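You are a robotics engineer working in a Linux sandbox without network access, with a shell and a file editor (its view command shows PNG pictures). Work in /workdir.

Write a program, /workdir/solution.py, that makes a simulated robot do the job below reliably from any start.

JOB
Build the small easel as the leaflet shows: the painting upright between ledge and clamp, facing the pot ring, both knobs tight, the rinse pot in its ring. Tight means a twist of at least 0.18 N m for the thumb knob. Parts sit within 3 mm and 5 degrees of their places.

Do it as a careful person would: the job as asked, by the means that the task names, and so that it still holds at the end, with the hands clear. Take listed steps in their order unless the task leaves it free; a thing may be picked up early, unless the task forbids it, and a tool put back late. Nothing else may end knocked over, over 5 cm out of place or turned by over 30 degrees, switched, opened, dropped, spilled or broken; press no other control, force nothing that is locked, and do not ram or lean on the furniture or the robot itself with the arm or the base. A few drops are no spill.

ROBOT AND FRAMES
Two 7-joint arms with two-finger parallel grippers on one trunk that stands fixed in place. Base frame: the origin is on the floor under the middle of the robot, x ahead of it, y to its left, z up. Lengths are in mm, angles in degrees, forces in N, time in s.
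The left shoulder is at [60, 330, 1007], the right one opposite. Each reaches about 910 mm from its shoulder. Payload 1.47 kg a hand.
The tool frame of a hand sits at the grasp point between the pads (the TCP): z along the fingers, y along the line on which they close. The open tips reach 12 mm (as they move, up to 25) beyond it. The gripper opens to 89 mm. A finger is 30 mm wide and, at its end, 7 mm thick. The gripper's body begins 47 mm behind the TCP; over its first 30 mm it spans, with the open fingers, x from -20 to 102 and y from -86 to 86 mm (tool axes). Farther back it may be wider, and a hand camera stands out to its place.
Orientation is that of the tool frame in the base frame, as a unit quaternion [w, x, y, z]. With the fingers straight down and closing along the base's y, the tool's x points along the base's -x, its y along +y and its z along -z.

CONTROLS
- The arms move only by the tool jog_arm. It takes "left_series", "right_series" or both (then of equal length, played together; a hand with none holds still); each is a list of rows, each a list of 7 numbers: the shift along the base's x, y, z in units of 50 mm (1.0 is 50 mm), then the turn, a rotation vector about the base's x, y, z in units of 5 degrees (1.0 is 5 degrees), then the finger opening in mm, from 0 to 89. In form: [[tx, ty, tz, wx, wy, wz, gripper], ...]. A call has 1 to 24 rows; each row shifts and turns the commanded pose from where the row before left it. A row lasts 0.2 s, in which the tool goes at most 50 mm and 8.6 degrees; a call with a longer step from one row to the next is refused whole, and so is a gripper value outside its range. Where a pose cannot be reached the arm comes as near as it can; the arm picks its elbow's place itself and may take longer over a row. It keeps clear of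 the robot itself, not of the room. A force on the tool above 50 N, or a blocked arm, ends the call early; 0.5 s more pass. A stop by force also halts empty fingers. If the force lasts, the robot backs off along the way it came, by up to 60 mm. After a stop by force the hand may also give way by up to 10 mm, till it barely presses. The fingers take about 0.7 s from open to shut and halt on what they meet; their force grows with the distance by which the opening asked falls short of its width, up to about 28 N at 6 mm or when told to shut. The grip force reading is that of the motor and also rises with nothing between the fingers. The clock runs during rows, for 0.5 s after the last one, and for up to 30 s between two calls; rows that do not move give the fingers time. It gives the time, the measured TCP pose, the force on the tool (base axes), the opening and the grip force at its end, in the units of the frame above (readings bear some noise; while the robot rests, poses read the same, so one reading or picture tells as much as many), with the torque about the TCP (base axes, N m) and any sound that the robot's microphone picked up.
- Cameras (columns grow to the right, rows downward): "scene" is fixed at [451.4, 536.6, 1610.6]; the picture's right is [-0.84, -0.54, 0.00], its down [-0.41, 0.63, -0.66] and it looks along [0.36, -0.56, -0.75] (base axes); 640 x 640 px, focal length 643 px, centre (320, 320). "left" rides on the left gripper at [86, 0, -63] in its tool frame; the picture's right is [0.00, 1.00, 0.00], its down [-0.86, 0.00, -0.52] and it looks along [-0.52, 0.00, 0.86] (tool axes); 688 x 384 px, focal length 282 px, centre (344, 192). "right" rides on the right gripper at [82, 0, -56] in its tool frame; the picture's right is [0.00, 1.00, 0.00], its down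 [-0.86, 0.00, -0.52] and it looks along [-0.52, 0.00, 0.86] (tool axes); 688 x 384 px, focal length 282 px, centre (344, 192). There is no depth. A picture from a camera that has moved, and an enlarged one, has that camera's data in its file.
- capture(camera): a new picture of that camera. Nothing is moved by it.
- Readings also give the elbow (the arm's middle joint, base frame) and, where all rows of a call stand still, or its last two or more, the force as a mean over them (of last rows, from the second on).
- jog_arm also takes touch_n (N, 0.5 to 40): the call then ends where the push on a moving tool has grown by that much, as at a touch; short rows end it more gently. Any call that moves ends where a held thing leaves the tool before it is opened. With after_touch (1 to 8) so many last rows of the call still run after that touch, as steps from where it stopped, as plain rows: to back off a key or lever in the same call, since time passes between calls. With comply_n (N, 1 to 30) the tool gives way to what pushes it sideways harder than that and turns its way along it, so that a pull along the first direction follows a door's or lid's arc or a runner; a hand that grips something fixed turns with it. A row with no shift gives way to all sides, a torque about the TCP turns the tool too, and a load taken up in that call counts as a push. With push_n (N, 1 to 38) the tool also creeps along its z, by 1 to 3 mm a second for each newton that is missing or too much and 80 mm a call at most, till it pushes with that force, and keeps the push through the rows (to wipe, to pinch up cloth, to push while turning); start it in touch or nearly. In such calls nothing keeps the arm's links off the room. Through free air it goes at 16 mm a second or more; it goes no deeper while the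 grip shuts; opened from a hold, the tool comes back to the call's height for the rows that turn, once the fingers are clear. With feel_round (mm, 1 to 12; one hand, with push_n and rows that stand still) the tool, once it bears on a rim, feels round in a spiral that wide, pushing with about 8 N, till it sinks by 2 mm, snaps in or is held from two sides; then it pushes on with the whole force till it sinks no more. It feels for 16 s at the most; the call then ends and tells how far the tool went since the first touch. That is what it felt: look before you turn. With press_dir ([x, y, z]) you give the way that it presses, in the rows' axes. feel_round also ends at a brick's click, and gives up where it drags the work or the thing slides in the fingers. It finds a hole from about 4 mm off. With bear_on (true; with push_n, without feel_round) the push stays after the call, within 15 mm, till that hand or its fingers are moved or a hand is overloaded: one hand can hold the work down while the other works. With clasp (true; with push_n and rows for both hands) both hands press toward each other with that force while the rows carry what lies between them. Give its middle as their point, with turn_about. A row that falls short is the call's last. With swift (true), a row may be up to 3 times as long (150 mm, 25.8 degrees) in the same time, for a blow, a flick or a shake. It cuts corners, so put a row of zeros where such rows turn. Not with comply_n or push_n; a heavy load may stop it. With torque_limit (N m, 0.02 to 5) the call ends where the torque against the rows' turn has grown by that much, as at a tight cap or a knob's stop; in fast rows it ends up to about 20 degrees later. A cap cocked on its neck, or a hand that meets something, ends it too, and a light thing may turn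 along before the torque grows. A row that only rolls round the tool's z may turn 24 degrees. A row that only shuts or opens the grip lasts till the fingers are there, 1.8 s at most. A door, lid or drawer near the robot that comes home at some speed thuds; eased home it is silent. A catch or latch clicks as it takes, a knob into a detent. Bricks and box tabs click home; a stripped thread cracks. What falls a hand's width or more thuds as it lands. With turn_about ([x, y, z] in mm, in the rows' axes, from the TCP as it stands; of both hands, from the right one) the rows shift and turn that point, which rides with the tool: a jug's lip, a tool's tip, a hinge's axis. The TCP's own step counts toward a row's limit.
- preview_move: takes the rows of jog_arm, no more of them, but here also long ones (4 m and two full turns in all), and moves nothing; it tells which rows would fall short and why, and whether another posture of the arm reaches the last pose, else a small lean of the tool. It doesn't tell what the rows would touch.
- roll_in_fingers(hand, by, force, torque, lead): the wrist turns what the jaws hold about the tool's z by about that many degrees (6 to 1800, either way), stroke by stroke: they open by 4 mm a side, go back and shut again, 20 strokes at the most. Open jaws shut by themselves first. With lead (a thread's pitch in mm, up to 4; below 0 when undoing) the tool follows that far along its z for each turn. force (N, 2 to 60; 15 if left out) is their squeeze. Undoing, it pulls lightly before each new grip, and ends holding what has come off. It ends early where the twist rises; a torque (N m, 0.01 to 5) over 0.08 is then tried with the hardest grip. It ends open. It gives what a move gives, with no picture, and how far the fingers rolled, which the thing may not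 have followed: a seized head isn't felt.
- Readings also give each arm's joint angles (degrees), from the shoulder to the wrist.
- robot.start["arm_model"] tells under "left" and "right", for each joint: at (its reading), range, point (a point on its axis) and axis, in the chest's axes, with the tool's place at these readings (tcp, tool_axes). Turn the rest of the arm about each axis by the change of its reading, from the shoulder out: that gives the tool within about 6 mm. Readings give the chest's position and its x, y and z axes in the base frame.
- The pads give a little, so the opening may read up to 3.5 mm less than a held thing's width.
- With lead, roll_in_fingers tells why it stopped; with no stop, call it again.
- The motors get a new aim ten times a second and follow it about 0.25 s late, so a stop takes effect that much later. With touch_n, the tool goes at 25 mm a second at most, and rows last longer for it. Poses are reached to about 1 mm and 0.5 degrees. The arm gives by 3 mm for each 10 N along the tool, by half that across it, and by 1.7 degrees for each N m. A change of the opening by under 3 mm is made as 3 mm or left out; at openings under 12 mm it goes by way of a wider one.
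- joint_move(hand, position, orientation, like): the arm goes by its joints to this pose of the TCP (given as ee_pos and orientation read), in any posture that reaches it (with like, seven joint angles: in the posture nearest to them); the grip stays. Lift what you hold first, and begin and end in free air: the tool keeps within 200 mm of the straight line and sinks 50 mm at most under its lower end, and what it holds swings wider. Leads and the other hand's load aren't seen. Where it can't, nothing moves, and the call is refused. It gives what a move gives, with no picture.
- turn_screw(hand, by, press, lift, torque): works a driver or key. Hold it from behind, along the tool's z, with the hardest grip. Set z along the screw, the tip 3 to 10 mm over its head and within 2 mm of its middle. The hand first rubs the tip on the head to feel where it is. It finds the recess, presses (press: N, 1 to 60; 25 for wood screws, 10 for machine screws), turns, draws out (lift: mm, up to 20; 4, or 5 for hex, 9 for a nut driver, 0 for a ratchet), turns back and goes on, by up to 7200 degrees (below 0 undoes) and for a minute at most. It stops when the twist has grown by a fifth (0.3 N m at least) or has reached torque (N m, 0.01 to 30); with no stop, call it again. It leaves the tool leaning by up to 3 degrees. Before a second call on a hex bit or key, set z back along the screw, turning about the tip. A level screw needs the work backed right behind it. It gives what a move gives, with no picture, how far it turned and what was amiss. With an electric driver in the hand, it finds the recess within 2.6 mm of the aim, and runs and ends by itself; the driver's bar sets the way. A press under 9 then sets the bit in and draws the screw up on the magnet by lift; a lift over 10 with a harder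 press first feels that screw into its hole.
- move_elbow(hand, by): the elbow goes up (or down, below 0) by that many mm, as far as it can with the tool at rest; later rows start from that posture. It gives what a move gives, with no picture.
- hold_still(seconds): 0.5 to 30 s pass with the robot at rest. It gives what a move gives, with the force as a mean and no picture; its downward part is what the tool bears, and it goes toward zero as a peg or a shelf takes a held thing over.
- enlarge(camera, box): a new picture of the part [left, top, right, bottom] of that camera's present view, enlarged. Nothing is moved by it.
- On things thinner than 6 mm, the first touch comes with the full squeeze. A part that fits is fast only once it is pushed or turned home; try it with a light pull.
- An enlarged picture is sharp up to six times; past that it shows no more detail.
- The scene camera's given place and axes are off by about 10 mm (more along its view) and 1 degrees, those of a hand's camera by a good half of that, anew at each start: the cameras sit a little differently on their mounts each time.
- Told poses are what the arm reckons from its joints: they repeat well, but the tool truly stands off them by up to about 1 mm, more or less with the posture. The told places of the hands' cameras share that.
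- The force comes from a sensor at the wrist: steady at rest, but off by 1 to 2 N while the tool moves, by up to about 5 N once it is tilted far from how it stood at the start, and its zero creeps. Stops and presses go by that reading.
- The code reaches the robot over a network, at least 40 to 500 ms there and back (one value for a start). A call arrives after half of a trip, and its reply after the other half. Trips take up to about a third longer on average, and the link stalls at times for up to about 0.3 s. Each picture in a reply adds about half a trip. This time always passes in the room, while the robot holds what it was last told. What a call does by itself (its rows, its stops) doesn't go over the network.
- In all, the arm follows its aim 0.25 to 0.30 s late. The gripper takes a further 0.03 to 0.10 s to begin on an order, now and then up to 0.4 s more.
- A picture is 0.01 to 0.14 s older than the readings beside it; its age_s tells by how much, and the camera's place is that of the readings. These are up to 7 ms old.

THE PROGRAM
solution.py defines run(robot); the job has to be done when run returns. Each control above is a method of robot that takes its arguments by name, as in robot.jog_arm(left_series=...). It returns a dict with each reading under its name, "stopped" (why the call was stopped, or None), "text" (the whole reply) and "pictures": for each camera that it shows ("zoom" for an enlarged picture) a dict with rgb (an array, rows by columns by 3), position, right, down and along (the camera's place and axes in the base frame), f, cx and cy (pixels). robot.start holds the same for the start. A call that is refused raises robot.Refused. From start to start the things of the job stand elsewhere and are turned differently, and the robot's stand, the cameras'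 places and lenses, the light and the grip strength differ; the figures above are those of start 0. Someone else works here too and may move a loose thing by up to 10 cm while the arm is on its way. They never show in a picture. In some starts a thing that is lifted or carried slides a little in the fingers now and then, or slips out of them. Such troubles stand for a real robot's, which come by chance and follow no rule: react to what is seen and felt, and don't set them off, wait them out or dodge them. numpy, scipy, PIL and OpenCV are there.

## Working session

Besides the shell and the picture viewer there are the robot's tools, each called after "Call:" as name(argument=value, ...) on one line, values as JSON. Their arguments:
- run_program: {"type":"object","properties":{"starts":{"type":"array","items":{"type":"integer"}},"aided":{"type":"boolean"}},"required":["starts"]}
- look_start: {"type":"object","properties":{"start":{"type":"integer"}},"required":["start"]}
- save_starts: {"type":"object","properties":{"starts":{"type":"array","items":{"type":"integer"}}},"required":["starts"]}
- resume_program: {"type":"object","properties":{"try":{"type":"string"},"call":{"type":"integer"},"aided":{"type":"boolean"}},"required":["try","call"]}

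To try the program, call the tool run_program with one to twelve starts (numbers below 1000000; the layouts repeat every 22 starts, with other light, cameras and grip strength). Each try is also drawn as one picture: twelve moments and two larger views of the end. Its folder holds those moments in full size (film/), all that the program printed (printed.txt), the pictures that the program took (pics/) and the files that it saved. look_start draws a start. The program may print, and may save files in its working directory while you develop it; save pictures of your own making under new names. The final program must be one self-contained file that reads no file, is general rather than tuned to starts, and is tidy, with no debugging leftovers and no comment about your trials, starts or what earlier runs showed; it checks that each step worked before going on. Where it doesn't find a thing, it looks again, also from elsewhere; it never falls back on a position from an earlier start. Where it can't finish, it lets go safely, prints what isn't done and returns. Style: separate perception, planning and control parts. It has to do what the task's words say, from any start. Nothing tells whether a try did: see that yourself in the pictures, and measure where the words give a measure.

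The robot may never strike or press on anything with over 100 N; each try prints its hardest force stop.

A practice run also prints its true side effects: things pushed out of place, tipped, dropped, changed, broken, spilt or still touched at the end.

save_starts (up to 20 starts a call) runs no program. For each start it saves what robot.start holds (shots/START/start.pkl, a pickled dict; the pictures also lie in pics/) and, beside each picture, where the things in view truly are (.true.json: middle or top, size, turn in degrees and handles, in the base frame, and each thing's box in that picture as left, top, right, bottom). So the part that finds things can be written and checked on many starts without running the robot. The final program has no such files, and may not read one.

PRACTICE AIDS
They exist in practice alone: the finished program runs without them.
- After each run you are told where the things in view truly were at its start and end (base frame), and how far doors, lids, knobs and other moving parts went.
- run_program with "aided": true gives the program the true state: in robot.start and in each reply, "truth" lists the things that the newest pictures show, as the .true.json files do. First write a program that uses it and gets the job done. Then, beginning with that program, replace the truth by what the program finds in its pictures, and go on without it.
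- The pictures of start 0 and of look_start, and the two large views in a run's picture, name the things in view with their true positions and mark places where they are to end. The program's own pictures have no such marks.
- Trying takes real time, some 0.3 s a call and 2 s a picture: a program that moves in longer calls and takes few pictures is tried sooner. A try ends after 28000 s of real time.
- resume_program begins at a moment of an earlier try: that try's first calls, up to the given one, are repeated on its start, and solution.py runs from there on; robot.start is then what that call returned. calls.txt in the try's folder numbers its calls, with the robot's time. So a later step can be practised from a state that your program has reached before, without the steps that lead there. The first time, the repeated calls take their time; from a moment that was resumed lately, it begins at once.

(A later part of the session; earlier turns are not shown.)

```bash
cd /workdir/dev; cat src/30_perception.py src/32_search.py
```

```text
# ======================================================================================
# Perception: part models are matched to the edges and colours in the pictures
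# ======================================================================================
class Freedom:
    """An unknown small shift and turn, with the size that each of its six parts may have."""

    def __init__(self, *sizes):
        self.sizes, self.x = np.maximum(sizes, 1e-3), np.zeros(6)


class Posed:
    """A pose that rides on freedoms; each acts in the axes of the frame given with it."""

    def __init__(self, T, *links):
        self.first, self.links = T, list(links)

    @property
    def T(self):
        T = self.first
        for freedom, F in self.links:
            T = F @ twist(freedom.x) @ inv(F) @ T
        return T


class Model(Posed):
    """A thing whose pose is being fitted."""

    def __init__(self, thing, *links):
        super().__init__(thing.T, *links)
        self.thing, self.shape = thing, thing.shape


def on_table(thing, shift_size, turn_size):
    """A model that may slide and turn on the table."""
    return Model(thing, (Freedom(shift_size, shift_size, .3, .2, .2, turn_size), pose(thing.middle)))


def camera_pose(picture):
    u, _, vt = np.linalg.svd(np.array([picture["right"], picture["down"], picture["along"]]).T)
    return pose(picture["position"], u @ vt)


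class View(Posed):
    """A picture, its camera's pose, and what of the robot was in the way."""

    def __init__(self, picture, camera, world):
        self.camera, self.told = camera, camera_pose(picture)
        super().__init__(self.told @ world.lens_errors[camera])
        self.rgb = np.asarray(picture["rgb"], np.float32)
        self.size = np.array(self.rgb.shape[1::-1])
        self.f, self.centre = picture["f"], np.array([picture["cx"], picture["cy"]]) - .5
        self.image = cv2.GaussianBlur(np.sqrt(self.rgb + 8), (0, 0), .8)
        self.boxes, self.balls = world.robot_screens(camera)
        self.table_colour = world.table_colours.get(camera)
        self.depth = max(self.told[2, 3] - TABLE_Z, 200)    # of what is looked at
        self.maps = {}

    def project(self, points):
        """Pixels of points in the base frame, and their depths."""
        T = self.T
        local = (points - T[:3, 3]) @ T[:3, :3]
        depth = np.maximum(local[..., 2], 1.)
        return local[..., :2] / depth[..., None] * self.f + self.centre, depth

    def shows(self, points, border=3):
        pixels, depth = self.project(points)
        return (depth > 20) & ((pixels > border) & (pixels < self.size - 1 - border)).all(-1)

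    def read(self, maps, layer, pixels):
        u, v = np.moveaxis(np.clip(pixels + .5, 0, self.size - 1).astype(int), -1, 0)
        return maps[layer, v, u]

    def measure_table(self):
        """The table's colour in this picture, or None if it shows too little of it."""
        points = np.mgrid[500:900:8, -550:450:8, TABLE_Z:TABLE_Z + 1].reshape(3, -1).T
        points = points[self.shows(points)]
        points = points[~hidden(points, self.T[:3, 3], self.boxes, self.balls)]
        if len(points) < 900:
            return None
        colours = self.read(self.rgb[None], 0, self.project(points)[0])
        level = colours.sum(1)
        return np.median(colours[level > np.percentile(level, 25)], 0)

    def tints(self):
        ratio = np.log((cv2.GaussianBlur(self.rgb, (0, 0), 1.2) / self.table_colour) + .06) - .06
        return ratio @ np.array([[1 / 3, 1, 0], [1 / 3, -1, -1], [1 / 3, 0, 1]], np.float32)

    def paint_maps(self):
        """For each paint, how well each pixel goes with it."""
        if "paint" not in self.maps:
            tints = self.tints()
            misfit = np.array([(((tints - mean) / spread) ** 2).sum(-1)
                               for mean, spread in PAINTS.values()], np.float32)
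            likely = (1 + misfit / 6) ** -3
            likely /= likely[:-2].max(0) + .01      # linen and brass rule no other paint out
            self.maps["paint"] = np.minimum(likely, 1).astype(np.float16)
        return self.maps["paint"]

    def edge_maps(self, slack):
        """For eight directions, how strong (0 to 255) an edge lies within `slack` of each pixel."""
        if "edges" not in self.maps:
            gx, gy = (cv2.Sobel(self.image, cv2.CV_32F, k, 1 - k, scale=1 / 8) for k in (1, 0))
            xx, xy, yy = (gx * gx).sum(-1), (gx * gy).sum(-1), (gy * gy).sum(-1)
            strength = np.clip((np.sqrt(xx + yy) - .06) / .25, 0, 1)
            across = np.arctan2(2 * xy, xx - yy)
            self.maps["edges"] = [(255 * strength * np.maximum(0, -np.cos(across - k * np.pi / 4)) ** 2)
                                  .astype(np.uint8) for k in range(8)]
        slack = min((1, 2, 3, 5, 8, 13), key=lambda size: abs(size - slack))
        if slack not in self.maps:
            disc = cv2.getStructuringElement(cv2.MORPH_ELLIPSE, (slack // 2 * 2 + 1,) * 2)
            self.maps[slack] = np.array([cv2.GaussianBlur(cv2.dilate(m, disc), (0, 0), slack / 2)
                                         for m in self.maps["edges"]])
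        return self.maps[slack]

    def is_free(self, pixels):
        """Which pixels lie in the picture and are not taken up by the robot."""
        if "free" not in self.maps:
            v, u = np.mgrid[2:self.size[1]:4, 2:self.size[0]:4]
            rays = np.c_[(np.c_[u.ravel(), v.ravel()] - self.centre) / self.f, np.ones(u.size)]
            T = self.T
            far = T[:3, 3] + unit(rays) @ T[:3, :3].T * self.depth
            free = ~hidden(far, T[:3, 3], self.boxes, self.balls).reshape(u.shape)
            free = cv2.erode(free.astype(np.uint8), np.ones((3, 3), np.uint8))
            free = cv2.resize(free, tuple(self.size), interpolation=cv2.INTER_NEAREST) > 0
            self.maps["free"] = np.pad(free[2:-2, 2:-2], 2)[None]
        return self.read(self.maps["free"], 0, pixels)


def outline(edges, T, eye):
    """Edge samples for poses (..., 4, 4): their points and tangents, and which face the eye."""
    R = np.swapaxes(T[..., :3, :3], -1, -2)
    to_eye = unit(((eye - T[..., None, :3, 3]) @ T[..., :3, :3]) - edges[:, :3])
    facing = np.maximum((edges[:, 6:9] * to_eye).sum(-1), (edges[:, 9:12] * to_eye).sum(-1)) > .12
    points = edges[:, :3] + edges[:, 12:] * unit(to_eye[..., (1, 0, 2)] * [-1, 1, 0])
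    return points @ R + T[..., None, :3, 3], edges[:, 3:6] @ R, facing | (edges[:, 12] != 0)


def solids_of(shape, T):
    return [(T @ B, half) for B, half in shape.solids]


def in_sight(view, shape, T, screens):
    """Which edge samples of a shape at the pose T the view shows."""
    eye = view.T[:3, 3]
    points, _, seen = outline(shape.edges, T, eye)
    seen &= view.shows(points)
    seen[seen] = ~hidden(points[seen], eye, view.boxes + screens + solids_of(shape, T), view.balls)
    return seen


def find_edges(view, points, tangents, reach):
    """Looks across each sample for an edge within `reach` mm.

    Gives the direction looked in, how many pixels off the edge lies, and how clear it is.
    """
    pixels, depth = view.project(points)
    along = unit(view.project(points + tangents)[0] - pixels)
    across = along[:, ::-1] * [-1, 1]
    span = np.clip(reach * view.f / depth, 2, 40)[:, None]
    steps = np.arange(-int(span.max()) - 2, int(span.max()) + 2.1, .5)
    profile = 0
    for k in (-2, 0, 2):
        at = pixels[:, None] + across[:, None] * steps[:, None] + k * along[:, None]
        profile += cv2.remap(view.image, at.astype(np.float32), None, cv2.INTER_LINEAR,
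                             borderMode=cv2.BORDER_REPLICATE) / 3
    slope, steps = norm(profile[:, 2:] - profile[:, :-2], axis=2), steps[1:-1]
    inner = slope[:, 1:-1]
    peaks = (inner >= slope[:, :-2]) & (inner > slope[:, 2:]) & (np.abs(steps[1:-1]) <= span)
    merit = peaks * np.minimum(inner, 1.2) * np.exp(-.85 * (steps[1:-1] / span) ** 2)
    k, row = merit.argmax(1) + 1, np.arange(len(points))
    a, b, c = slope[row, k - 1], slope[row, k], slope[row, k + 1]
    off = steps[k] + np.clip(.25 * (a - c) / np.minimum(a - 2 * b + c, -1e-6), -.5, .5)
    return across, off, np.clip((b - .12) / .3, 0, 1) * (merit.max(1) > 0)


def fit(views, models, screens=(), reaches=(4, 2.5, 1.5, 1, .8)):
    """Adjusts the freedoms of views and models till the models' edges lie on the pictures' edges.

    Each model gets `seen`, the number of its samples in sight, and `support`, the share of them
    that have an edge; each freedom gets `doubt`, what is left of its sizes.
    """
    freedoms = list({id(f): f for item in [*views, *models] for f, _ in item.links}.values())
    column = {id(f): slice(6 * k, 6 * k + 6) for k, f in enumerate(freedoms)}
    stiffness = np.concatenate([f.sizes for f in freedoms]) ** -2.
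    for reach in reaches:
        poses, rows = [model.T for model in models], []
        for model, T in zip(models, poses):
            others = list(screens) + [b for m, P in zip(models, poses) if m is not model
                                      for b in solids_of(m.shape, P)]
            model.seen = model.support = 0
            for view in views:
                seen, C = in_sight(view, model.shape, T, others), view.T
                if not seen.any():
                    continue
                points, tangents, _ = outline(model.shape.edges[seen], T, C[:3, 3])
                across, off, clear = find_edges(view, points, tangents, reach)
                pixels, depth = view.project(points)
                pull = np.c_[across, -(across * (pixels - view.centre)).sum(1) / view.f] @ C[:3, :3].T
                scale = depth / view.f      # mm to a pixel
                J = np.zeros((len(points), len(stiffness)))
                for sign, links in ((1, model.links), (-1, view.links)):
                    for freedom, F in links:
                        lever = np.radians(np.cross(points - F[:3, 3], pull))
                        J[:, column[id(freedom)]] += sign * np.c_[pull @ F[:3, :3], lever @ F[:3, :3]]
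                noise = np.hypot(.25, .4 * scale)
                rows.append(np.c_[J, off * scale, clear, noise])
                model.seen += len(points)
                model.support += (clear * (np.abs(off * scale) < 2.2 * noise)).sum()
            model.support /= max(model.seen, 1)
        if not rows:
            rows = [np.ones((1, len(stiffness) + 3)) * np.r_[0 * stiffness, 0, 0, 1]]
        rows = np.concatenate(rows)
        J, (off, clear, noise) = rows[:, :-3], rows[:, -3:].T
        x, step = np.concatenate([f.x for f in freedoms]), np.zeros(len(stiffness))
        for _ in range(6):
            width = np.maximum(noise, reach / 4)
            weight = clear / (1 + ((off - J @ step) / width) ** 2) / (6 * noise ** 2)
            information = J.T @ (J * weight[:, None]) + np.diag(stiffness)
            step = np.linalg.solve(information, J.T @ (weight * off) - stiffness * x)
        doubt = np.sqrt(np.diag(np.linalg.inv(information)))
        for freedom in freedoms:
            freedom.x = freedom.x + step[column[id(freedom)]]
            freedom.doubt = doubt[column[id(freedom)]]


def some(rows, most):
    picks = np.linspace(0, len(rows) - 1, min(most, len(rows))).round().astype(int)
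    return rows[picks] if isinstance(rows, np.ndarray) else [rows[k] for k in picks]


def paint_match(views, shape, poses, most=40):
    """For poses (n, 4, 4), how well the colours of the shape's lit faces agree with the pictures."""
    skin = shape.skin
    lit = ((skin[:, 3:6] @ poses[0, 2, :3] > .4)
           | np.isin(skin[:, 6], [list(PAINTS).index(paint) for paint in UPRIGHT_PAINTS]))
    skin, R = some(skin[lit], most), poses[:, :3, :3].transpose(0, 2, 1)
    points, normals = skin[:, :3] @ R + poses[:, None, :3, 3], skin[:, 3:6] @ R
    total, count = np.full(len(poses), .3), np.ones(len(poses))
    for view in views if len(skin) else []:
        pixels = view.project(points)[0]
        seen = view.is_free(pixels) & (((view.T[:3, 3] - points) * normals).sum(-1) > 0)
        total += (view.read(view.paint_maps(), skin[:, 6].astype(int), pixels) * seen).sum(1)
        count += seen.sum(1)
    return total / count


def edge_match(views, samples, poses, slack):
    """For poses (n, 4, 4), how well each view's edge samples lie on edges, to `slack` mm."""
    total, count = np.zeros(len(poses)), np.zeros(len(poses))
    for view, edges in zip(views, samples):
        if len(edges):
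            points, tangents, facing = outline(edges, poses, view.T[:3, 3])
            pixels, depth = view.project(points)
            along = view.project(points + tangents)[0] - pixels
            layer = np.round(np.arctan2(along[..., 1], along[..., 0]) * 8 / np.pi).astype(int) % 8
            seen = facing & view.is_free(pixels)
            maps = view.edge_maps(slack * view.f / np.median(depth[:, 0]))
            total += (view.read(maps, layer, pixels) * seen).sum(1) / 255
            count += seen.sum(1)
    return total / (count + .08 * max(map(len, samples)) + 1)


def jittered(poses, axes, pivot, sizes, n, chance):
    """Each pose and n - 1 others near it, shifted along the axes and turned about its pivot."""
    x = chance.normal(size=(len(poses), n, 6)) * sizes
    x[:, 0] = 0
    x, poses = x.reshape(-1, 6), np.repeat(poses, n, 0)
    spot = poses[:, :3, :3] @ pivot + poses[:, :3, 3] + x[:, :3] @ axes.T
    spin = Rotation.from_rotvec(np.radians(x[:, 3:]) @ axes.T).as_matrix()
    poses[:, :3, :3] = spin @ poses[:, :3, :3]
    poses[:, :3, 3] = spot - poses[:, :3, :3] @ pivot
    return poses


def best_apart(poses, scores, pivot, most, distance):
    """The numbers of the best poses that are not alike."""
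    order = np.argsort(-scores)[:40 * most]
    marks = np.c_[poses[order, :3, :3] @ pivot + poses[order, :3, 3],
                  poses[order, :3, :3].reshape(-1, 9) * 25]
    kept, left = [], np.ones(len(order), bool)
    while left.any() and len(kept) < most:
        k = left.argmax()
        kept.append(order[k])
        left &= norm(marks - marks[k], axis=1) > distance
    return kept


def climb(score, poses, axes, pivot, sizes, slack, tries):
    """Improves each of the poses by ever smaller chance steps; gives them with their scores."""
    chance = np.random.default_rng(1)
    for share in (1, .65, .4, .25, .15):
        near = jittered(poses, axes, pivot, np.multiply(sizes, share), tries, chance)
        scores = score(near, max(slack * share, .8)).reshape(len(poses), tries)
        poses = near[scores.argmax(1) + tries * np.arange(len(poses))]
    return poses, scores.max(1)


def candidates(views, shape, rest, spots, boxes, most):
    """The likeliest poses, best first, of a shape that rests on a spot and beside the boxes."""
    period = 360 / (sum(S[2, 2] > 0 for S in shape.same) if abs(rest[2, 2]) > .99 else 1)
    step = np.clip(900 / shape.radius, 7.5, 22.5)
    upward = shape.edges[(shape.edges[:, 6:9] + shape.edges[:, 9:12]) @ rest[2, :3] > -1.5]

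    def score(poses, slack, n=90):
        edges = edge_match(views, [some(upward, n)] * len(views), poses, slack)
        return edges * (.15 + paint_match(views, shape, poses, n // 3))

    kept, scores = [], []
    for yaw in np.arange(0, period - 1, step):
        poses = moved(turn(Z, yaw) @ rest, spots)
        poses = poses[np.argsort(-paint_match(views, shape, poses, 9))[:max(len(spots) // 5, 300)]]
        room = box_distances(carried(poses, some(shape.balls, 7))[..., :3], boxes).min((1, 2))
        kept.append(poses[room > -2])
        scores.append(score(kept[-1], 7, 44) if len(kept[-1]) else [])
    poses, scores = np.concatenate(kept), np.concatenate(scores)
    if not len(poses):
        return poses
    poses = poses[best_apart(poses, scores, shape.middle, 10 * most, 14)]
    poses, scores = climb(score, poses, np.eye(3), shape.middle, (5, 5, 0, 0, 0, step / 2), 5, 14)
    return poses[best_apart(poses, scores, shape.middle, most, 12)]


Find = namedtuple("Find", "weight quality share thing")
USUAL_WAY, ANY_WAY = slice(1), slice(None)      # which of a part's ways of lying are tried
FOUND = .45     # the least quality, of 1, of a part that counts as seen


def judge(views, model, screens, trust=.3):
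    """Fits a model and tells how well it then agrees with the views, and how much they show of it.

    `trust` is what its edges count for where its colours are wrong, as they are in a shadow.
    """
    fit(views, [model], screens, (3, 2, 1.2))
    paint = paint_match(views, model.shape, model.T[None])[0]
    quality = model.support * min(1, trust + .85 * paint) * model.seen / (model.seen + 8)
    share = model.seen / len(model.shape.edges)
    return Find((quality - .3) * share, quality, share, Thing(model.thing.kind, model.T))


def finds(views, kind, spots, known, rests=USUAL_WAY, most=4):
    """Where a part may rest on the spots, beside the known things; best first."""
    shape, found = SHAPES[kind], []
    boxes = [box((0, 0, 0), (1, 1, 1))] + [b for thing in known for b in thing.boxes()]
    screens = [b for thing in known for b in solids_of(thing.shape, thing.T)]
    for k, rest in list(enumerate(shape.rests))[rests]:
        level = spots + Z * STAND_FOOT * (kind == "painting" and k == 0)
        for T in candidates(views, shape, rest, level, boxes, most):
            find = judge(views, on_table(Thing(kind, T), 4, 4), screens)
            if not any(overlap(find.thing, other) for other in known):
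                found.append(find._replace(weight=find.weight - .04 * bool(k) * find.share))
    return sorted(found, key=lambda find: -find.weight)


def grid(lo, hi, step=9., height=TABLE_Z):
    return np.mgrid[lo[0]:hi[0]:step, lo[1]:hi[1]:step, height:height + 1].reshape(3, -1).T


def overlap(a, b):
    """Whether two things would take up the same room."""
    return min(clearance(carried(a.T, a.shape.balls), b.boxes()),
               clearance(carried(b.T, b.shape.balls), a.boxes())) < -4


def search(views, kinds, spots, known, rests=USUAL_WAY):
    """Finds parts of these kinds (a kind is named once for each) that lie beside the known things."""
    wanted, found = list(kinds), []
    while wanted:
        best = [find for kind in dict.fromkeys(wanted)
                for find in finds(views, kind, spots, known + found, rests)[:1]
                if find.quality > FOUND and find.share > .8]
        if not best:
            break
        for find in sorted(best, key=lambda find: -find.weight):
            if not any(overlap(find.thing, other) for other in found):
                wanted.remove(find.thing.kind)
                found.append(find.thing)
    return found


def find_table_edge(views):
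    """How far ahead the table begins, where that is farthest."""
    x, y = np.mgrid[380:620:3., -400:201:20.]
    points = np.stack([x, y, np.full(x.shape, TABLE_Z)], -1)
    total, count = np.zeros(x.shape), np.full(x.shape, .1)
    for view in views:
        pixels = view.project(points)[0]
        seen = view.is_free(pixels)
        total += view.read(view.paint_maps(), list(PAINTS).index("table"), pixels) * seen
        count += seen
    wood = (total / count).mean(1)
    return x[8 + np.argmax([wood[k:k + 8].mean() - wood[k - 8:k].mean() for k in range(8, len(x) - 8)]), 0]


def wobble(view):
    """Lets a view stand a little off its told pose, as a hand's pose does."""
    size = .1 if view.camera == "scene" else 1
    return Freedom(*[.6 * size] * 3, *[.06 * size] * 3), view.first


def fit_lenses(world, views, models, reaches, offsets=None):
    """Fits the models together with how each camera sits on its mount.

    `offsets` are first guesses of how far off each view is, as moves in the base frame.
    """
    lenses = {camera: Freedom(10, 10, 20, 1.2, 1.2, 1.2) for camera in world.lens_errors}
    for view, offset in zip(views, offsets or [np.eye(4)] * len(views)):
        view.first = view.told @ world.lens_errors[view.camera]
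        view.links = [(lenses[view.camera], view.first), wobble(view)]
        view.links[1][0].x = step_between(np.eye(4), inv(view.first) @ offset @ view.first)
    fit(views, models, reaches=reaches)
    for camera, lens in lenses.items():
        world.lens_errors[camera] = world.lens_errors[camera] @ twist(lens.x)
    for hand, arm in world.arms.items():
        arm.lens_error = world.lens_errors[hand]
    for view in views:
        view.first, view.links = view.T, []
    for model in models:
        model.thing.T = model.T


def find_base(view):
    """The base as one view alone shows it, or None."""
    base = finds([view], "base", grid((540, -330), (900, 160), 12), [], most=2)[0].thing
    model = Model(base, (Freedom(20, 20, 20, 2, 2, 2), pose(base.middle)))
    fit([view], [model], reaches=(8, 6, 4, 3, 2, 1.5, 1))
    return Thing("base", model.T) if model.support > .62 and model.seen > 120 else None


def calibrate(world, views):
    """Finds the base, and from it how the cameras sit; None if the views do not agree on it."""
    found = [(view, find_base(view)) for view in views]
    found = [(view, base) for view, base in found if base]
    if any(sum(view.camera == hand for view, _ in found) < 2 for hand in HANDS):
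        return None
    middles = np.array([base.middle for _, base in found])
    typical = found[norm(middles - np.median(middles, 0), axis=1).argmin()][1].T
    base = Thing("base", flat(typical))
    found = [(view, own) for view, own in found if apart(own.T, base.T)[1] < 8]
    model = on_table(base, 20, 4)
    fit_lenses(world, [view for view, _ in found], [model], (1.5, 1.5, 1, 1),
               [base.T @ inv(own.T) for _, own in found])
    for view in views:
        view.first = view.told @ world.lens_errors[view.camera]
    return base if model.support > .6 else None
```

```bash
cd /workdir/dev; cat src/40_planning.py
```

```text
# ======================================================================================
# Planning: grasps, postures and free ways
# ======================================================================================
Grasp = namedtuple("Grasp", "T width cost")             # T: the tool in the part's frame
Route = namedtuple("Route", "poses postures out cost")  # in to a seat, then out by the shift `out`
Move = namedtuple("Move", "arm thing grasp seat pick place cost hook", defaults=[None])
OPEN_TO_PICK, OPEN_TO_LEAVE = 22., 14.      # the fingers open this much beyond a part's width
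LIFT = 55.


class Seat:
    """A pose that a part has or is to get, and the way into it as shifts from that pose."""

    def __init__(self, T, way=(Z * LIFT,), on_table=True, straight=False):
        self.T, self.way, self.on_table = T, list(way), on_table
        self.straight = straight    # the tool has to point along the part's axis
        self.up = unit(way[-1])

    def turned(self, S):
        return Seat(self.T @ S, self.way, self.on_table, self.straight)

    def shifts(self, spacing=45.):
        return spread(self.way + [np.zeros(3)], spacing)


def seat_for(world, kind, number):
    """The seat of a part on the easel as it now stands; there are two each for some kinds."""
    base = world.one("base").T
    if kind == "pot":
        return Seat(base @ RING, [Z * 40, Z * 20], False)
    if kind == "mast":
        T = (base @ MAST_FRAME @ shift(MAST_X * (1, -1)[number], 0, -17) @ turn(X, -MAST_PLAY)
             @ shift(z=-16.7))
        return Seat(T, [T[:3, 2] * 62, T[:3, 2] * 41], False)
    masts = {mast.place: mast.T for mast in world.all("mast") if mast.mounted}
    feet, marks = (np.array([apply(masts[k], Z * z) for k in (0, 1)])
                   for z in (0, max(HEIGHTS[kind], MAST_WOOD)))
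    if kind in ("spacer", "knob"):
        feet, marks = feet[[number]], marks[[number]]
    up = unit(marks.mean(0) - feet.mean(0))
    T = frame(feet.mean(0) + up * HEIGHTS[kind], base[:3, 1], up)
    if kind == "painting":
        return Seat(T @ shift(y=-18), [up * 35 - T[:3, 1] * 25, up * 15], False)
    clear = MAST_TIP + 6 - HEIGHTS[kind]
    return Seat(T, [up * (clear + 16), up * clear], False, kind == "knob")


def entry_of(thing, seat):
    """The point to look at when a part is about to go into its seat."""
    middle = apply(seat.T, thing.shape.middle) + seat.way[-1]
    return middle - seat.up * dict(mast=130, painting=50).get(thing.kind, 15)


def spread(points, spacing):
    """Points along a broken line, its corners included."""
    return np.array([points[0]] + [a + (b - a) * t for a, b in zip(points, points[1:]) for t in
                                   np.linspace(0, 1, int(norm(b - a) / spacing) + 2)[1:]])


def padded(balls):
    """Balls with a margin that grows with their size: the fingers are known best."""
    return balls + np.clip(balls[..., 3:] * .3, 1.5, 12) * [0, 0, 0, 1]


def strain(q):
    """How awkward postures are."""
    beyond = np.maximum(0, np.maximum(EASY_LOW - q, q - EASY_HIGH))
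    return ((beyond / 13) ** 2).sum(-1) + (q[..., 2] / 90) ** 2 + (q[..., 4] / 200) ** 2


def stretch_cost(arm, T):
    """A quick guess at the strain of tool poses, from the wrist's distance alone."""
    axis = T[..., :3, 2]
    v = arm.shoulder - T[..., :3, 3] + (LINKS[5, 2] + LINKS[6, 2]) * axis
    far = np.hypot((v * axis).sum(-1), norm(np.cross(v, axis), axis=-1) + LINKS[5, 0])
    cost = (np.maximum(far - 600, 0) / 25) ** 2 + (np.maximum(330 - far, 0) / 40) ** 2
    return np.where(far < 646, cost, np.inf)


def grasps_of(shape, arm, grips=None):
    """The ways to hold a part, rated by how much of the pads bears and how far from its middle."""
    grasps = []
    for axis, width, points in grips or shape.grips:
        tip = finger_tip(width)
        around = frame((0, 0, 0), Z if abs(axis[2]) < .9 else X, axis)
        aims = [around[:3, :3] @ heading(angle) for angle in np.arange(0, 360, 7.5)]
        T = np.array([frame((0, 0, 0), side * axis, aim) for aim in aims for side in (-1, 1)])
        T = np.concatenate([moved(T, point - (tip - depth) * T[:, :3, 2])
                            for point in points for depth in (-11, -8, -4, 0, 4, 8, 13)])
        pads = np.array([(x, 0, tip - z, 0) for x in np.arange(-14, 15, 2)
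                         for z in np.arange(1, 32, 2)], float)
        spots = carried(T, pads)[..., :3]
        bears = box_distances(spots, shape.boxes).min(-1) < 0
        count = np.maximum(bears.sum(1), 1)
        lever = norm((spots * bears[..., None]).sum(1) / count[:, None] - shape.middle, axis=1)
        aside = (pads[:, 0] * bears).sum(1) / count
        cost = (1 + (lever / 70) ** 2) * 100 / count + (aside / 8) ** 2
        body = arm.hand_balls(width)
        free = clearance(carried(T, padded(body[body[:, 2] < tip - 45])), shape.boxes) > 0
        grasps += [Grasp(T[k], width, cost[k]) for k in np.flatnonzero(free & (count >= 28))]
    return grasps


class Planner:
    """Works out where the arms can go in the world as it is believed to be."""

    def __init__(self, world):
        self.world = world
        self.known_grasps = {}
        self.chance = np.random.default_rng(0)

    def grasps(self, thing):
        if thing.kind not in self.known_grasps:
            self.known_grasps[thing.kind] = grasps_of(thing.shape, self.world.arms["left"])
        return self.known_grasps[thing.kind]

    def ways_out(self, seat, T):
        """Shifts by which open hands at the poses T might leave a seat."""
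        up = np.broadcast_to(seat.up, T[..., :3, 2].shape)
        if seat.on_table:
            return [up * LIFT]
        back = -T[..., :3, 2]
        aside = back - up * (back * up).sum(-1, keepdims=True)
        return [back * 60, unit(unit(aside) + .5 * up) * 65]

    def rate_hands(self, arm, thing, seat, grasps):
        """For each grasp, a guess at the cost of the hand at a seat, and its best way out."""
        others = self.world.boxes(without=[thing])
        everything = others + thing.boxes(seat.T)
        T = seat.T @ np.array([grasp.T for grasp in grasps])
        widths = np.array([grasp.width for grasp in grasps])
        shifts = seat.shifts(25.)
        cost = stretch_cost(arm, moved(T[:, None], shifts[[0, -1]])).max(1)
        cost[T[:, 2, 2] > .3] = np.inf
        if seat.straight:   # turned so that the wrist has half a turn of screwing before it
            away = unit(seat.T[:3, 3] - arm.shoulder)
            cost[(T[:, :3, 2] @ seat.T[:3, 2] > -.999) | (T[:, :3, 1] @ away < .5)] = np.inf
        outs = np.zeros((len(T), 3))
        for width in set(widths):
            shut = padded(arm.hand_balls(width))
            opened = padded(arm.hand_balls(width + (OPEN_TO_PICK if seat.on_table else OPEN_TO_LEAVE)))
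            left = np.flatnonzero(np.isfinite(cost) & (widths == width))
            room = np.full(len(T), 99.)
            for balls, v, boxes in [(shut, shifts[-1], others), (opened, shifts[-1], everything)] + [
                    (shut, v, others) for v in shifts[:-1]]:
                if len(left):
                    room[left] = np.minimum(room[left], clearance(carried(moved(T[left], v), balls), boxes))
                    cost[left[room[left] < 0]] = np.inf
                    left = left[room[left] >= 0]
            best = np.full(len(left), -np.inf)
            for out in self.ways_out(seat, T[left]) if len(left) else []:
                gaps = [clearance(carried(moved(T[left], out * t), opened), everything)
                        for t in (.2, .45, .7, 1)]
                usable = (np.min(gaps, 0) >= 0) & np.isfinite(stretch_cost(arm, moved(T[left], out)))
                better = usable & (gaps[-1] > best)
                best[better], outs[left[better]] = gaps[-1][better], out[better]
            cost[left] += np.where(best > 4, .5 / (1 + room[left]), np.inf)
        return cost, outs

    def chain(self, arm, poses, near=None, start=None):
        """The best postures along tool poses, and their cost; None where there are none."""
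        def worth(q):
            return strain(q) + (0 if near is None else (np.abs(q - near).max(-1) / 160) ** 2)
        q = arm.inverse(poses[0]) if start is None else np.array([start])
        q = q[np.argsort(worth(q))[:60:5]]
        if not len(q):
            return None
        chains, fine = [], np.ones(len(q), bool)
        for T in poses:
            q, arrived = arm.follow(q, T)
            fine &= arrived & ((q > JOINT_LOW + 4) & (q < JOINT_HIGH - 4)).all(1) & (q[:, 3] > 27)
            if not fine.any():
                return None
            chains.append(q)
        chains = np.stack(chains, 1)[fine]
        room = clearance(padded(arm.link_balls(chains))[..., 3:, :], self.world.boxes()).min(1)
        cost = worth(chains[:, 0]) / 2 + strain(chains).max(1) / 2 + 8 / (4 + np.maximum(room, 0))
        cost[(room < 0) | (chains[:, 0, 3] > 150) | (chains[:, 0, 5] > 120)] = np.inf
        return (chains[cost.argmin()], cost.min()) if np.isfinite(cost.min()) else None

    def route(self, arm, seat, G, out, near=None, start=None):
        """The postures for going into a seat, with the tool at G in the part's frame, and out."""
        poses = moved(seat.T @ G, np.vstack([seat.shifts(), out / 2, out]))
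        found = self.chain(arm, poses, near, start)
        return found and Route(poses, found[0], out, found[1])

    def options(self, arm, thing, seat, grasps):
        """Every (cost, grasp, way out) that suits the hand at a seat, best first."""
        cost, outs = self.rate_hands(arm, thing, seat, grasps)
        return sorted(((cost[k] + grasps[k].cost, grasps[k], outs[k])
                       for k in np.flatnonzero(np.isfinite(cost))), key=lambda option: option[0])

    def direct_move(self, thing, seat, origin=None, grasps=None, turns=None, enough=8):
        """The best way to bring a part into a seat with one grasp, or None."""
        origin, pairs = origin or Seat(thing.T), []
        for arm in self.world.arms.values():
            picks = self.options(arm, thing, origin, grasps or self.grasps(thing))[:400]
            for S in (turns or thing.shape.same) if picks else []:
                goal = seat.turned(S)
                cost, outs = self.rate_hands(arm, thing, goal, [pick[1] for pick in picks])
                pairs += [(picks[k][0] + cost[k], arm, picks[k][1], goal, picks[k][2], outs[k])
                          for k in np.flatnonzero(np.isfinite(cost))]
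        moves, tried = [], []
        for guess, arm, grasp, goal, up, out in sorted(pairs, key=lambda pair: pair[0]):
            ends = np.r_[(origin.T @ grasp.T)[:3, :3].ravel(), (goal.T @ grasp.T)[:3, :3].ravel(),
                         grasp.T[:3, 3] / 150, arm.sense]
            if tried and norm(np.array(tried) - ends, axis=1).min() < .2:
                continue
            tried.append(ends)
            pick = self.route(arm, origin, grasp.T, up)
            place = pick and self.route(arm, goal, grasp.T, out, near=pick.postures[-1])
            if place:
                moves.append(Move(arm, thing, grasp, goal, pick, place, guess + pick.cost + place.cost))
            if len(moves) >= enough or len(tried) >= 60:
                break
        return min(moves, key=lambda move: move.cost, default=None)

    def adjusting(self, thing, seat):
        """The move that takes hold of a mounted part and sets it right in its seat, or None."""
        lifted = [seat.up * 3]
        return self.direct_move(thing, Seat(seat.T, lifted, False, seat.straight),
                                Seat(thing.T, lifted, False), turns=[np.eye(4)])

    def nudging(self, spots, way):
        """An arm and its route for touching the spots in turn with its shut fingers; or None.

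        The route has two poses for each spot: one before it and one on it.
        """
        side, boxes, options = frame((0, 0, 0), Z, way), self.world.boxes(), []
        T = np.array([side @ turn(heading(azimuth), slant) @ turn(Z, roll) for slant in (25, 40, 55)
                      for azimuth in range(-90, 91, 30) for roll in range(0, 360, 30)])
        for arm in self.world.arms.values():
            balls = arm.hand_balls(0)
            tips = carried(T, balls[balls[:, 3] < 4])
            lead = tips[np.arange(len(T)), (tips[..., :3] @ way).argmax(1)]
            poses = moved(moved(T, -lead[:, :3] - lead[:, 3:] * way)[:, None],
                          np.array([spot - way * short for spot in spots for short in (35, 0)]))
            room = clearance(carried(poses, padded(balls[balls[:, 3] > 4])), boxes).min(1)
            cost = stretch_cost(arm, poses).max(1) + 6 / np.maximum(room, 1e-3)
            for k in np.argsort(cost)[:25]:
                found = cost[k] < 20 and self.chain(arm, poses[k], near=arm.q)
                if found:
                    options.append((arm, Route(poses[k], found[0], -35 * way, cost[k] + found[1])))
        return min(options, key=lambda option: option[1].cost, default=None)

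    def placing(self, arm, seat):
        """The move that brings what an arm holds into a seat, or None."""
        grasp = Grasp(inv(arm.in_hand), arm.gap, 0.)
        for cost, _, out in self.options(arm, arm.held, seat, [grasp]):
            place = self.route(arm, seat, grasp.T, out, near=arm.q)
            return place and Move(arm, arm.held, grasp, seat, None, place, cost + place.cost)
        return None

    def spare_places(self, thing, most=30):
        """Poses on free parts of the table, those in easy reach of both arms first."""
        shape, boxes = thing.shape, self.world.boxes(without=[thing])[1:]
        spots = grid((self.world.table_edge + 50, -520), (800, 340), 20)
        reach = np.max([norm(spots - arm.shoulder, axis=1) for arm in self.world.arms.values()], 0)
        rests = shape.rests[ANY_WAY if shape.rest_like(thing.T) and thing.kind != "painting" else USUAL_WAY]
        places = []
        for spot in spots[np.argsort(reach)]:
            T = (pose(spot) @ turn(Z, self.chance.uniform(0, 360))
                 @ rests[self.chance.integers(len(rests)) * (len(places) % 2)])
            balls = carried(T, shape.balls)
            if (balls[:, 0].min() > self.world.table_edge + 25 and clearance(balls, boxes) > 30
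                    and all(sum(apart(T, other)) > 50 for other in places)):
                places.append(T)
                if len(places) == most:
                    break
        return places

    def relay(self, thing, seat):
        """A move to a place on the table from which a part can be brought into its seat, or None."""
        def uprightness(T):
            return max((T @ S)[2, :3] @ thing.shape.rests[0][2, :3] for S in thing.shape.same)
        righting = None
        for T in self.spare_places(thing):
            first = self.direct_move(thing, Seat(T), enough=3)
            if first and self.direct_move(thing, seat, Seat(T), enough=1):
                return first
            if first and uprightness(T) > uprightness(thing.T) + .5:
                righting = righting or first
        return righting

    def putting_down(self, arm):
        """A move that sets down what an arm holds on a free part of the table, or None."""
        for T in self.spare_places(arm.held, 120):
            for S in arm.held.shape.same:
                move = self.placing(arm, Seat(T @ S))
                if move:
                    return move
        return None

    def towing(self, base):
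        """A move that drags the base by its ring toward the robot, or None."""
        boxes = self.world.boxes(without=[base])[1:]
        grasps = grasps_of(base.shape, self.world.arms["left"], RING_GRIPS)
        goals = [moved(base.T, (-60, y, 0)) for y in (0, 10, -10, 20, -20)]
        goal = max(goals, key=lambda T: min(clearance(carried(T, base.shape.balls), boxes), 15))
        return self.direct_move(base, Seat(goal), grasps=grasps)

    def hook(self, move, front, tilt):
        """The route on which the far finger tips the painting forward into a move's grasp."""
        arm, T, G = move.arm, move.thing.T, move.grasp.T
        others, best = self.world.boxes(without=[move.thing]), None
        dip = 130 - apply(G, [(x, 0, finger_tip(50)) for x in (-16, 16)])[:, 2].min()
        corner = shift(0, -front * 8.5, 130)
        for pitch, gap in itertools.product(tilt + np.arange(0, 36, 6), (44, 56, 68, 80)):
            start = (T @ corner @ turn(X, -front * pitch) @ inv(corner)
                     @ moved(G, (0, front * (gap / 2 - 11), dip - 17)))
            poses = [moved(start, Z * z) for z in (LIFT, 25, 10)]
            poses = np.array(poses + [blend(start, move.pick.poses[-3], t) for t in np.linspace(0, 1, 5)]
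                             + list(move.pick.poses[-2:]))
            hand = carried(poses, arm.hand_balls(gap))
            if clearance(hand[:4], move.thing.boxes()).min() > 1.5 and clearance(hand, others).min() > 10:
                found = self.chain(arm, poses, near=move.pick.postures[0])
                if found and (not best or found[1] + pitch / 30 + gap / 60 < best[0].cost):
                    best = Route(poses, found[0], move.pick.out, found[1] + pitch / 30 + gap / 60), gap
        return best

    def tilting_move(self, painting, seat):
        """The move for a painting that is out of reach till it is tipped forward with its stand."""
        to_robot = self.world.arms["right"].shoulder - painting.middle
        front = np.sign(to_robot @ painting.T[:3, 1])
        pivot, moves = shift(0, front * 35, -STAND_FOOT), []
        for tilt in range(6, 33, 4):
            T = painting.T @ pivot @ turn(X, -front * tilt) @ inv(pivot)
            move = self.direct_move(painting, seat, Seat(T, [T[:3, 2] * LIFT]), enough=4)
            hook = move and self.hook(move, front, tilt)
            if hook:
                cost = move.cost - move.pick.cost + hook[0].cost + tilt / 8
                moves.append(move._replace(pick=hook[0], hook=hook[1], cost=cost))
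        return min(moves, key=lambda move: move.cost, default=None)

    def next_move(self, things, seat):
        """The best move that brings one of the things into the seat, or else nearer to that."""
        for plan in (self.direct_move, self.tilting_move, self.relay):
            moves = [plan(thing, seat) for thing in things
                     if plan != self.tilting_move or thing.kind == "painting"]
            if any(moves):
                return min(filter(None, moves), key=lambda move: move.cost)
        raise Trouble(f"the {things[0].kind} cannot be reached")
```

```bash
cd /workdir/dev; cat src/45_ways.py src/50_control.py
```

```text
    def room(self, arm, q):
        """The least gap that an arm and its load have in the postures q (n, 7)."""
        hand = carried(arm.forward(q)[0], arm.load_balls())
        balls = np.concatenate([arm.link_balls(q)[:, 3:], hand], 1)
        other = self.world.arms[OTHER[arm.name]].balls()
        return np.minimum(clearance(balls, self.world.boxes()),
                          gap_between(balls[:, balls[0, :, 3] > 7], other[other[:, 3] > 7]) - 15)

    def via_postures(self, arm, ends, extra):
        """Postures to pass through: above and behind both ends, and some chosen by chance."""
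        found = []
        for q in ends:
            T = arm.forward(q)[0]
            inward = unit((arm.shoulder - T[:3, 3]) * [1, 1, 0])
            for v in (Z, Z + inward, inward + Z / 3, -T[:3, 2]):
                at = np.array([q])
                for distance in (40, 80, 130, 190, 260):
                    at, arrived = arm.follow(at, moved(T, unit(v) * distance))
                    if not arrived[0]:
                        break
                    found.append(at[0])
            found += [q + np.array([0, -lift, 0, bend, 0, wrist, 0])
                      for lift in (15, 30, 45) for bend in (-10, 15) for wrist in (0, lift - bend)]
        mix = self.chance.uniform(0, 1, (extra, 1)) + self.chance.normal(0, .25, (extra, 7))
        found += list(ends[0] + (ends[1] - ends[0]) * mix + self.chance.normal(0, 16, (extra, 7))
                      + [0, -8, 0, 0, 0, 0, 0])
        A, B = arm.forward(np.array(ends))[0]
        for t in self.chance.uniform(0, 1, extra):
            aside = self.chance.uniform((-200, -200, 0), (100, 200, 0))
            q = arm.inverse(moved(blend(A, B, t), aside + Z * self.chance.exponential(90)))
            found += list(q[np.argsort(norm(q - ends[0] - (ends[1] - ends[0]) * t, axis=1))[:1]])
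        q = np.array(found)
        q = q[((q > JOINT_LOW + 5) & (q < JOINT_HIGH - 5)).all(1) & (q[:, 5] < 118)
              & (q[:, 3] > 32) & (q[:, 3] < 150)]
        return q[self.room(arm, q) > 15]

    def leg_cost(self, arm, a, b, margin):
        """What a straight move in the joints costs beyond its length; infinite if it is not free."""
        for spacing in (9, 1.5):
            t = np.linspace(0, 1, int(np.abs(b - a).max() / spacing) + 3)[:, None]
            q = a + (b - a) * t
            T = arm.forward(q)[0]
            p, room = T[:, :3, 3], self.room(arm, q)
            wanted = np.minimum(margin, np.minimum(room[0] - 2 + .15 * norm(p - p[0], axis=1),
                                                   room[-1] - 2 + .15 * norm(p - p[-1], axis=1)))
            if ((room < wanted).any() or p[:, 2].min() < min(p[0, 2], p[-1, 2]) - 40
                    or norm(p - p[0] - (p[-1] - p[0]) * t, axis=1).max() > 180):
                return np.inf
        cost = 2 * max(0, 30 - np.percentile(room, 30))
        if arm.held:    # should it slip, it is to land on the table, and from no great height
            load = (T @ arm.in_hand @ np.r_[arm.held.shape.middle, 1])[:, :3]
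            cost += 2 * max(0, self.world.table_edge + 35 - load[:, 0].min())
            cost += .3 * max(0, load[:, 2].max() - max(load[0, 2], load[-1, 2]))
            if arm.held.kind == "pot":
                cost += 300 * max(0, .9 - (T @ arm.in_hand)[:, 2, 2].min())
        return cost

    def way(self, arm, goal, refused=()):
        """Postures that lead from where the arm is to the goal by free straight moves, or None.

        Moves like the `refused` pairs of postures are left out.
        """
        for extra, margin in ((20, 22), (60, 18), (160, 12)):
            q = np.vstack([arm.q, goal, self.via_postures(arm, [arm.q, goal], extra)])
            weights = 45 + norm((q[:, None] - q) * [1, 1, .8, .8, .5, .5, .3], axis=-1)
            for a, b in refused:
                weights[np.ix_(np.abs(q - a).max(1) < 12, np.abs(q - b).max(1) < 12)] = np.inf
            checked = np.eye(len(q), dtype=bool)
            while True:
                spent = (checked.sum() - len(q)) / (2 * (250 + 5 * extra))
                guessed = np.where(checked, weights, weights * (1 + 3 * spent) if spent < 1 else np.inf)
                before = dijkstra(np.where(np.isfinite(guessed), guessed, 0), indices=0,
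                                  return_predecessors=True)[1]
                if before[1] < 0:
                    break
                nodes = [1]
                while nodes[0]:
                    nodes.insert(0, before[nodes[0]])
                legs = [(i, j) for i, j in zip(nodes, nodes[1:]) if not checked[i, j]]
                if not legs:
                    return q[nodes[1:]]
                for i, j in legs:
                    weights[i, j] = weights[j, i] = weights[i, j] + self.leg_cost(arm, q[i], q[j], margin)
                    checked[i, j] = checked[j, i] = True
        return None

    def escape(self, arm):
        """The shift that best takes a hand away from what is close round it, or None if it is free."""
        boxes, balls, back = self.world.boxes(), arm.load_balls(), -arm.T[:3, 2]
        if clearance(carried(arm.T, balls), boxes) > 15:
            return None

        def worth(v):
            poses = moved(arm.T, np.outer((.2, .45, .7, 1), v))
            gaps = clearance(carried(poses, balls), boxes)
            return gaps[-1] + 10 * np.minimum(gaps, 0).sum() - min(stretch_cost(arm, poses[-1]), 200)
        return max(60 * unit([back, back + Z, Z, unit(back * [1, 1, 0]) + Z / 2]), key=worth)

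    def aiming(self, arm, target, toward, distance, roll=0., dip=20.):
        """The tool pose whose camera sees the target from that side, `dip` off the tool's axis."""
        z = -unit(toward)
        up = Z if abs(z[2]) < .97 else unit((target - arm.shoulder) * [1, 1, 0])
        R = (frame((0, 0, 0), np.cross(z, up), z) @ turn(Z, roll) @ turn(Y, dip))[:3, :3]
        return pose(target - z * distance - R @ arm.lens[:3, 3], R)

    def route_balls(self, arm, route, gap=FULL_GAP):
        """Balls that cover an arm all along a route."""
        balls = np.concatenate([arm.link_balls(route.postures),
                                carried(route.poses, arm.hand_balls(gap))], 1).reshape(-1, 4)
        return balls[balls[:, 3] > 7]

    def lookout(self, arm, target, worth, distances=(300,), avoid=None, elevations=(20, 35, 50, 70)):
        """The best posture from which the arm's camera sees the target.

        `worth` rates a camera pose; the arm keeps off the balls `avoid`.
        """
        poses = np.array([self.aiming(arm, target, heading(azimuth) + Z * np.tan(np.radians(elevation)),
                                      distance, roll, dip)
                          for azimuth in range(0, 360, 20) for elevation in elevations
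                          for distance in distances
                          for roll, dip in ((0, 25), (-50, 25), (50, 25), (0, 10))])
        cost, hand = stretch_cost(arm, poses), arm.load_balls()
        poses, cost = poses[cost < 2], cost[cost < 2]
        balls = carried(poses, hand[hand[:, 3] > 7])
        free = clearance(balls, self.world.boxes()) > 40
        if avoid is not None:
            free &= gap_between(balls, avoid) > 45
        rated = sorted(((c / 2 - worth(T @ arm.lens), k) for k, (T, c) in enumerate(zip(poses, cost))
                        if free[k]))
        best = (np.inf, None)
        for guess, k in rated[:60]:
            if guess > best[0] - .2:
                break
            found = self.chain(arm, [poses[k]], near=arm.q)
            if found and guess + found[1] / 2 < best[0]:
                links = arm.link_balls(found[0][0])
                if avoid is None or gap_between(links, avoid) > 35:
                    best = (guess + found[1] / 2, found[0][0])
        return best[1]

    def watching(self, move):
        """The posture in which the other arm best sees a move's end and is out of its way; or None."""
        arm, seat = move.arm, move.seat
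        target, T = entry_of(move.thing, seat), move.place.poses[0]
        hand = np.vstack([carried(T, arm.hand_balls(move.grasp.width)),
                          arm.link_balls(move.place.postures[0])])
        boxes = self.world.solids(without=[move.thing])
        points = target + np.array(list(itertools.product((-25, 0, 25), repeat=3)))
        own = unit(apply(T @ arm.lens, (0, 0, 0)) - target)

        def worth(C):
            v = unit(C[:3, 3] - target)
            return (4 * (1 - hidden(points, C[:3, 3], boxes, hand).mean())
                    + 1.5 * norm(np.cross(v, own)) - 1.5 * abs(v[2] - .45))
        avoid = np.vstack([self.route_balls(arm, move.place), arm.balls()]
                          + ([self.route_balls(arm, move.pick)] if move.pick else [])
                          + ([np.r_[apply(T, Z * -95), 115]] if seat.straight else []))
        return self.lookout(self.world.arms[OTHER[arm.name]], target, worth, (280, 350), avoid)

    def working_places(self, base):
        """Free places for the base, best first, from which both arms reach all along the masts."""
        others = [thing for thing in self.world.things if thing is not base]
        boxes = [b for thing in others for b in thing.boxes()]
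        handles = np.array([np.r_[thing.middle, 8 if thing.shape.radius > 60 else 20]
                            for thing in others if not thing.mounted])
        rim = apply(shift(z=8), [(x, y, 0) for x in np.linspace(-120, 120, 25) for y in (-92, 92)]
                    + [(x, y, 0) for x in (-120, -60, 0, 60, 120) for y in np.linspace(-92, 92, 19)])
        rated = []
        for x, y, yaw in itertools.product(range(575, 636, 10), range(-140, -39, 6), range(0, 31, 5)):
            T = shift(x, y, TABLE_Z) @ turn(Z, yaw)
            edge = apply(T, rim)
            room = box_distances(edge, boxes).min()
            elbow_room = (box_distances(handles[:, :3], base.boxes(T)).min(1) - handles[:, 3]).min()
            overhang = self.world.table_edge - edge[:, 0].min()
            far_knob = T @ MAST_FRAME @ shift(MAST_X, 4, MAST_TIP + 25) @ turn(X, 179)
            cost = (3 * min(stretch_cost(arm, far_knob) for arm in self.world.arms.values())
                    + ((x - 600) / 15) ** 2 + ((y + 75) / 25) ** 2 + ((yaw - 23) / 8) ** 2
                    + (max(0, 16 - room) / 4) ** 2 + (max(0, 36 - elbow_room) / 5) ** 2
                    + (max(0, overhang - 10) / 12) ** 2)
            if room > 6 and np.isfinite(cost):
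                rated.append((cost, T))
        return [T for _, T in sorted(rated, key=lambda place: place[0])]


# ======================================================================================
# Control
# ======================================================================================
REST = np.array([-10, -20, 0, 125, 0, 50, 0.])      # a posture above and short of the table


class Refusal(Trouble):
    """The robot would not take an order."""


def tool_pose(reply, hand):
    w, x, y, z = reply[hand + "_orientation"]
    return pose(reply[hand + "_ee_pos"], Rotation.from_quat([x, y, z, w]).as_matrix())


class Control:
    """Sends orders to the robot and keeps the world's arms up to date."""

    def __init__(self, robot):
        self.robot, start = robot, robot.start
        self.world = World({
            hand: Arm(hand, start["arm_model"][hand], start["chest position"],
                      inv(tool_pose(start, hand)) @ camera_pose(start["pictures"][hand]))
            for hand in HANDS})
        self.planner = Planner(self.world)
        self.asked_gap = dict.fromkeys(HANDS, FULL_GAP)
        self.note(start)

    def note(self, reply):
        for hand, arm in self.world.arms.items():
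            if hand + "_ee_pos" in reply:
                arm.T, arm.q = tool_pose(reply, hand), np.array(reply[hand + "_joint angles"])
                arm.gap = float(np.clip(reply[hand + "_finger_gap"], 0, FULL_GAP))
                arm.force = np.array(reply[hand + "_wrist_force"])
                if arm.held:
                    arm.held.T = arm.T @ arm.in_hand

    def call(self, name, **arguments):
        try:
            reply = getattr(self.robot, name)(**arguments)
        except self.robot.Refused as refusal:
            raise Refusal(f"{name} refused: {refusal}") from None
        self.note(reply)
        for arm in self.world.arms.values():
            if arm.lost_hold():
                raise Trouble(f"the {arm.held.kind} slipped out of the {arm.name} hand")
        return reply

    def go(self, arm, goal, room=None):
        """Moves an arm through free air to a posture; the other arm makes way where it must.

        `room` is balls that cover what the arm needs there.
        """
        other = self.world.arms[OTHER[arm.name]]
        if room is None:
            room = np.vstack([arm.link_balls(goal), carried(arm.forward(goal)[0], arm.load_balls())])
        if gap_between(other.balls(), room) < 25:
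            self.travel(other, REST)
        if not (self.travel(arm, goal) or self.travel(other, REST) and self.travel(arm, goal)):
            raise Trouble(f"no free way for the {arm.name} arm")

    def travel(self, arm, goal):
        """Follows a free way to a posture; tells whether there was one."""
        refused = []
        for _ in range(6):
            way = [] if np.abs(goal - arm.q).max() < 1 else self.planner.way(arm, goal, refused)
            if way is None:
                break
            if all(self.swing(arm, q, refused) for q in way):
                return True
        return False

    def swing(self, arm, q, refused):
        """Moves straight in the joints; tells whether the arm got there, and notes a refusal."""
        T = arm.forward(q)[0]
        x, y, z, w = Rotation.from_matrix(T[:3, :3]).as_quat()
        try:
            reply = self.call("joint_move", hand=arm.name, position=T[:3, 3].tolist(),
                              orientation=[w, x, y, z], like=q.tolist())
        except Refusal:
            refused.append((arm.q, q))
            return False
        if reply["stopped"]:
            raise Trouble(f"the {arm.name} arm was stopped: {reply['stopped']}")
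        return np.abs(arm.q - q).max() < 15

    def rows(self, arm, rows, **options):
        """Plays rows of (shift, turn, opening); tells why they were cut short, if they were."""
        for k in range(0, len(rows), 24):
            series = (np.array(rows[k:k + 24]) / [50, 50, 50, 5, 5, 5, 1]).tolist()
            reply = self.call("jog_arm", **{arm.name + "_series": series}, **options)
            if reply["stopped"]:
                return reply["stopped"]
        return None

    def glide(self, arm, *poses, pace=20., gap=None, **options):
        """Moves the tool along straight lines through the poses, `pace` mm to a row."""
        if gap is not None:
            self.asked_gap[arm.name] = float(np.clip(gap, 0, FULL_GAP))
        rows = []
        for A, B in zip((arm.T,) + poses, poses):
            step = step_between(A, B)
            n = int(max(norm(step[:3]) / pace, norm(step[3:]) / min(pace / 2, 7))) + 1
            rows += [np.r_[step / n, self.asked_gap[arm.name]]] * n
        return self.rows(arm, rows, **options)

    def grip(self, arm, gap):
        self.asked_gap[arm.name] = float(np.clip(gap, 0, FULL_GAP))
        self.rows(arm, [np.r_[np.zeros(6), self.asked_gap[arm.name]]])

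    def close_on(self, arm, thing, grasp):
        """Shuts the fingers on a part; they centre and square it. Tells whether they hold it."""
        off = step_between(np.eye(4), inv(thing.T @ grasp.T) @ arm.T) * [1, 0, 1, 0, 1, 0]
        self.grip(arm, 0)
        if not -(9 if thing.kind == "painting" else 3.5) < arm.gap - grasp.width < 3:
            return False
        arm.held, arm.held_gap, arm.in_hand = thing, arm.gap, inv(grasp.T @ twist(off))
        thing.T, thing.place = arm.T @ arm.in_hand, None
        return True

    def release(self, arm, gap):
        arm.held = None
        self.grip(arm, gap)
```

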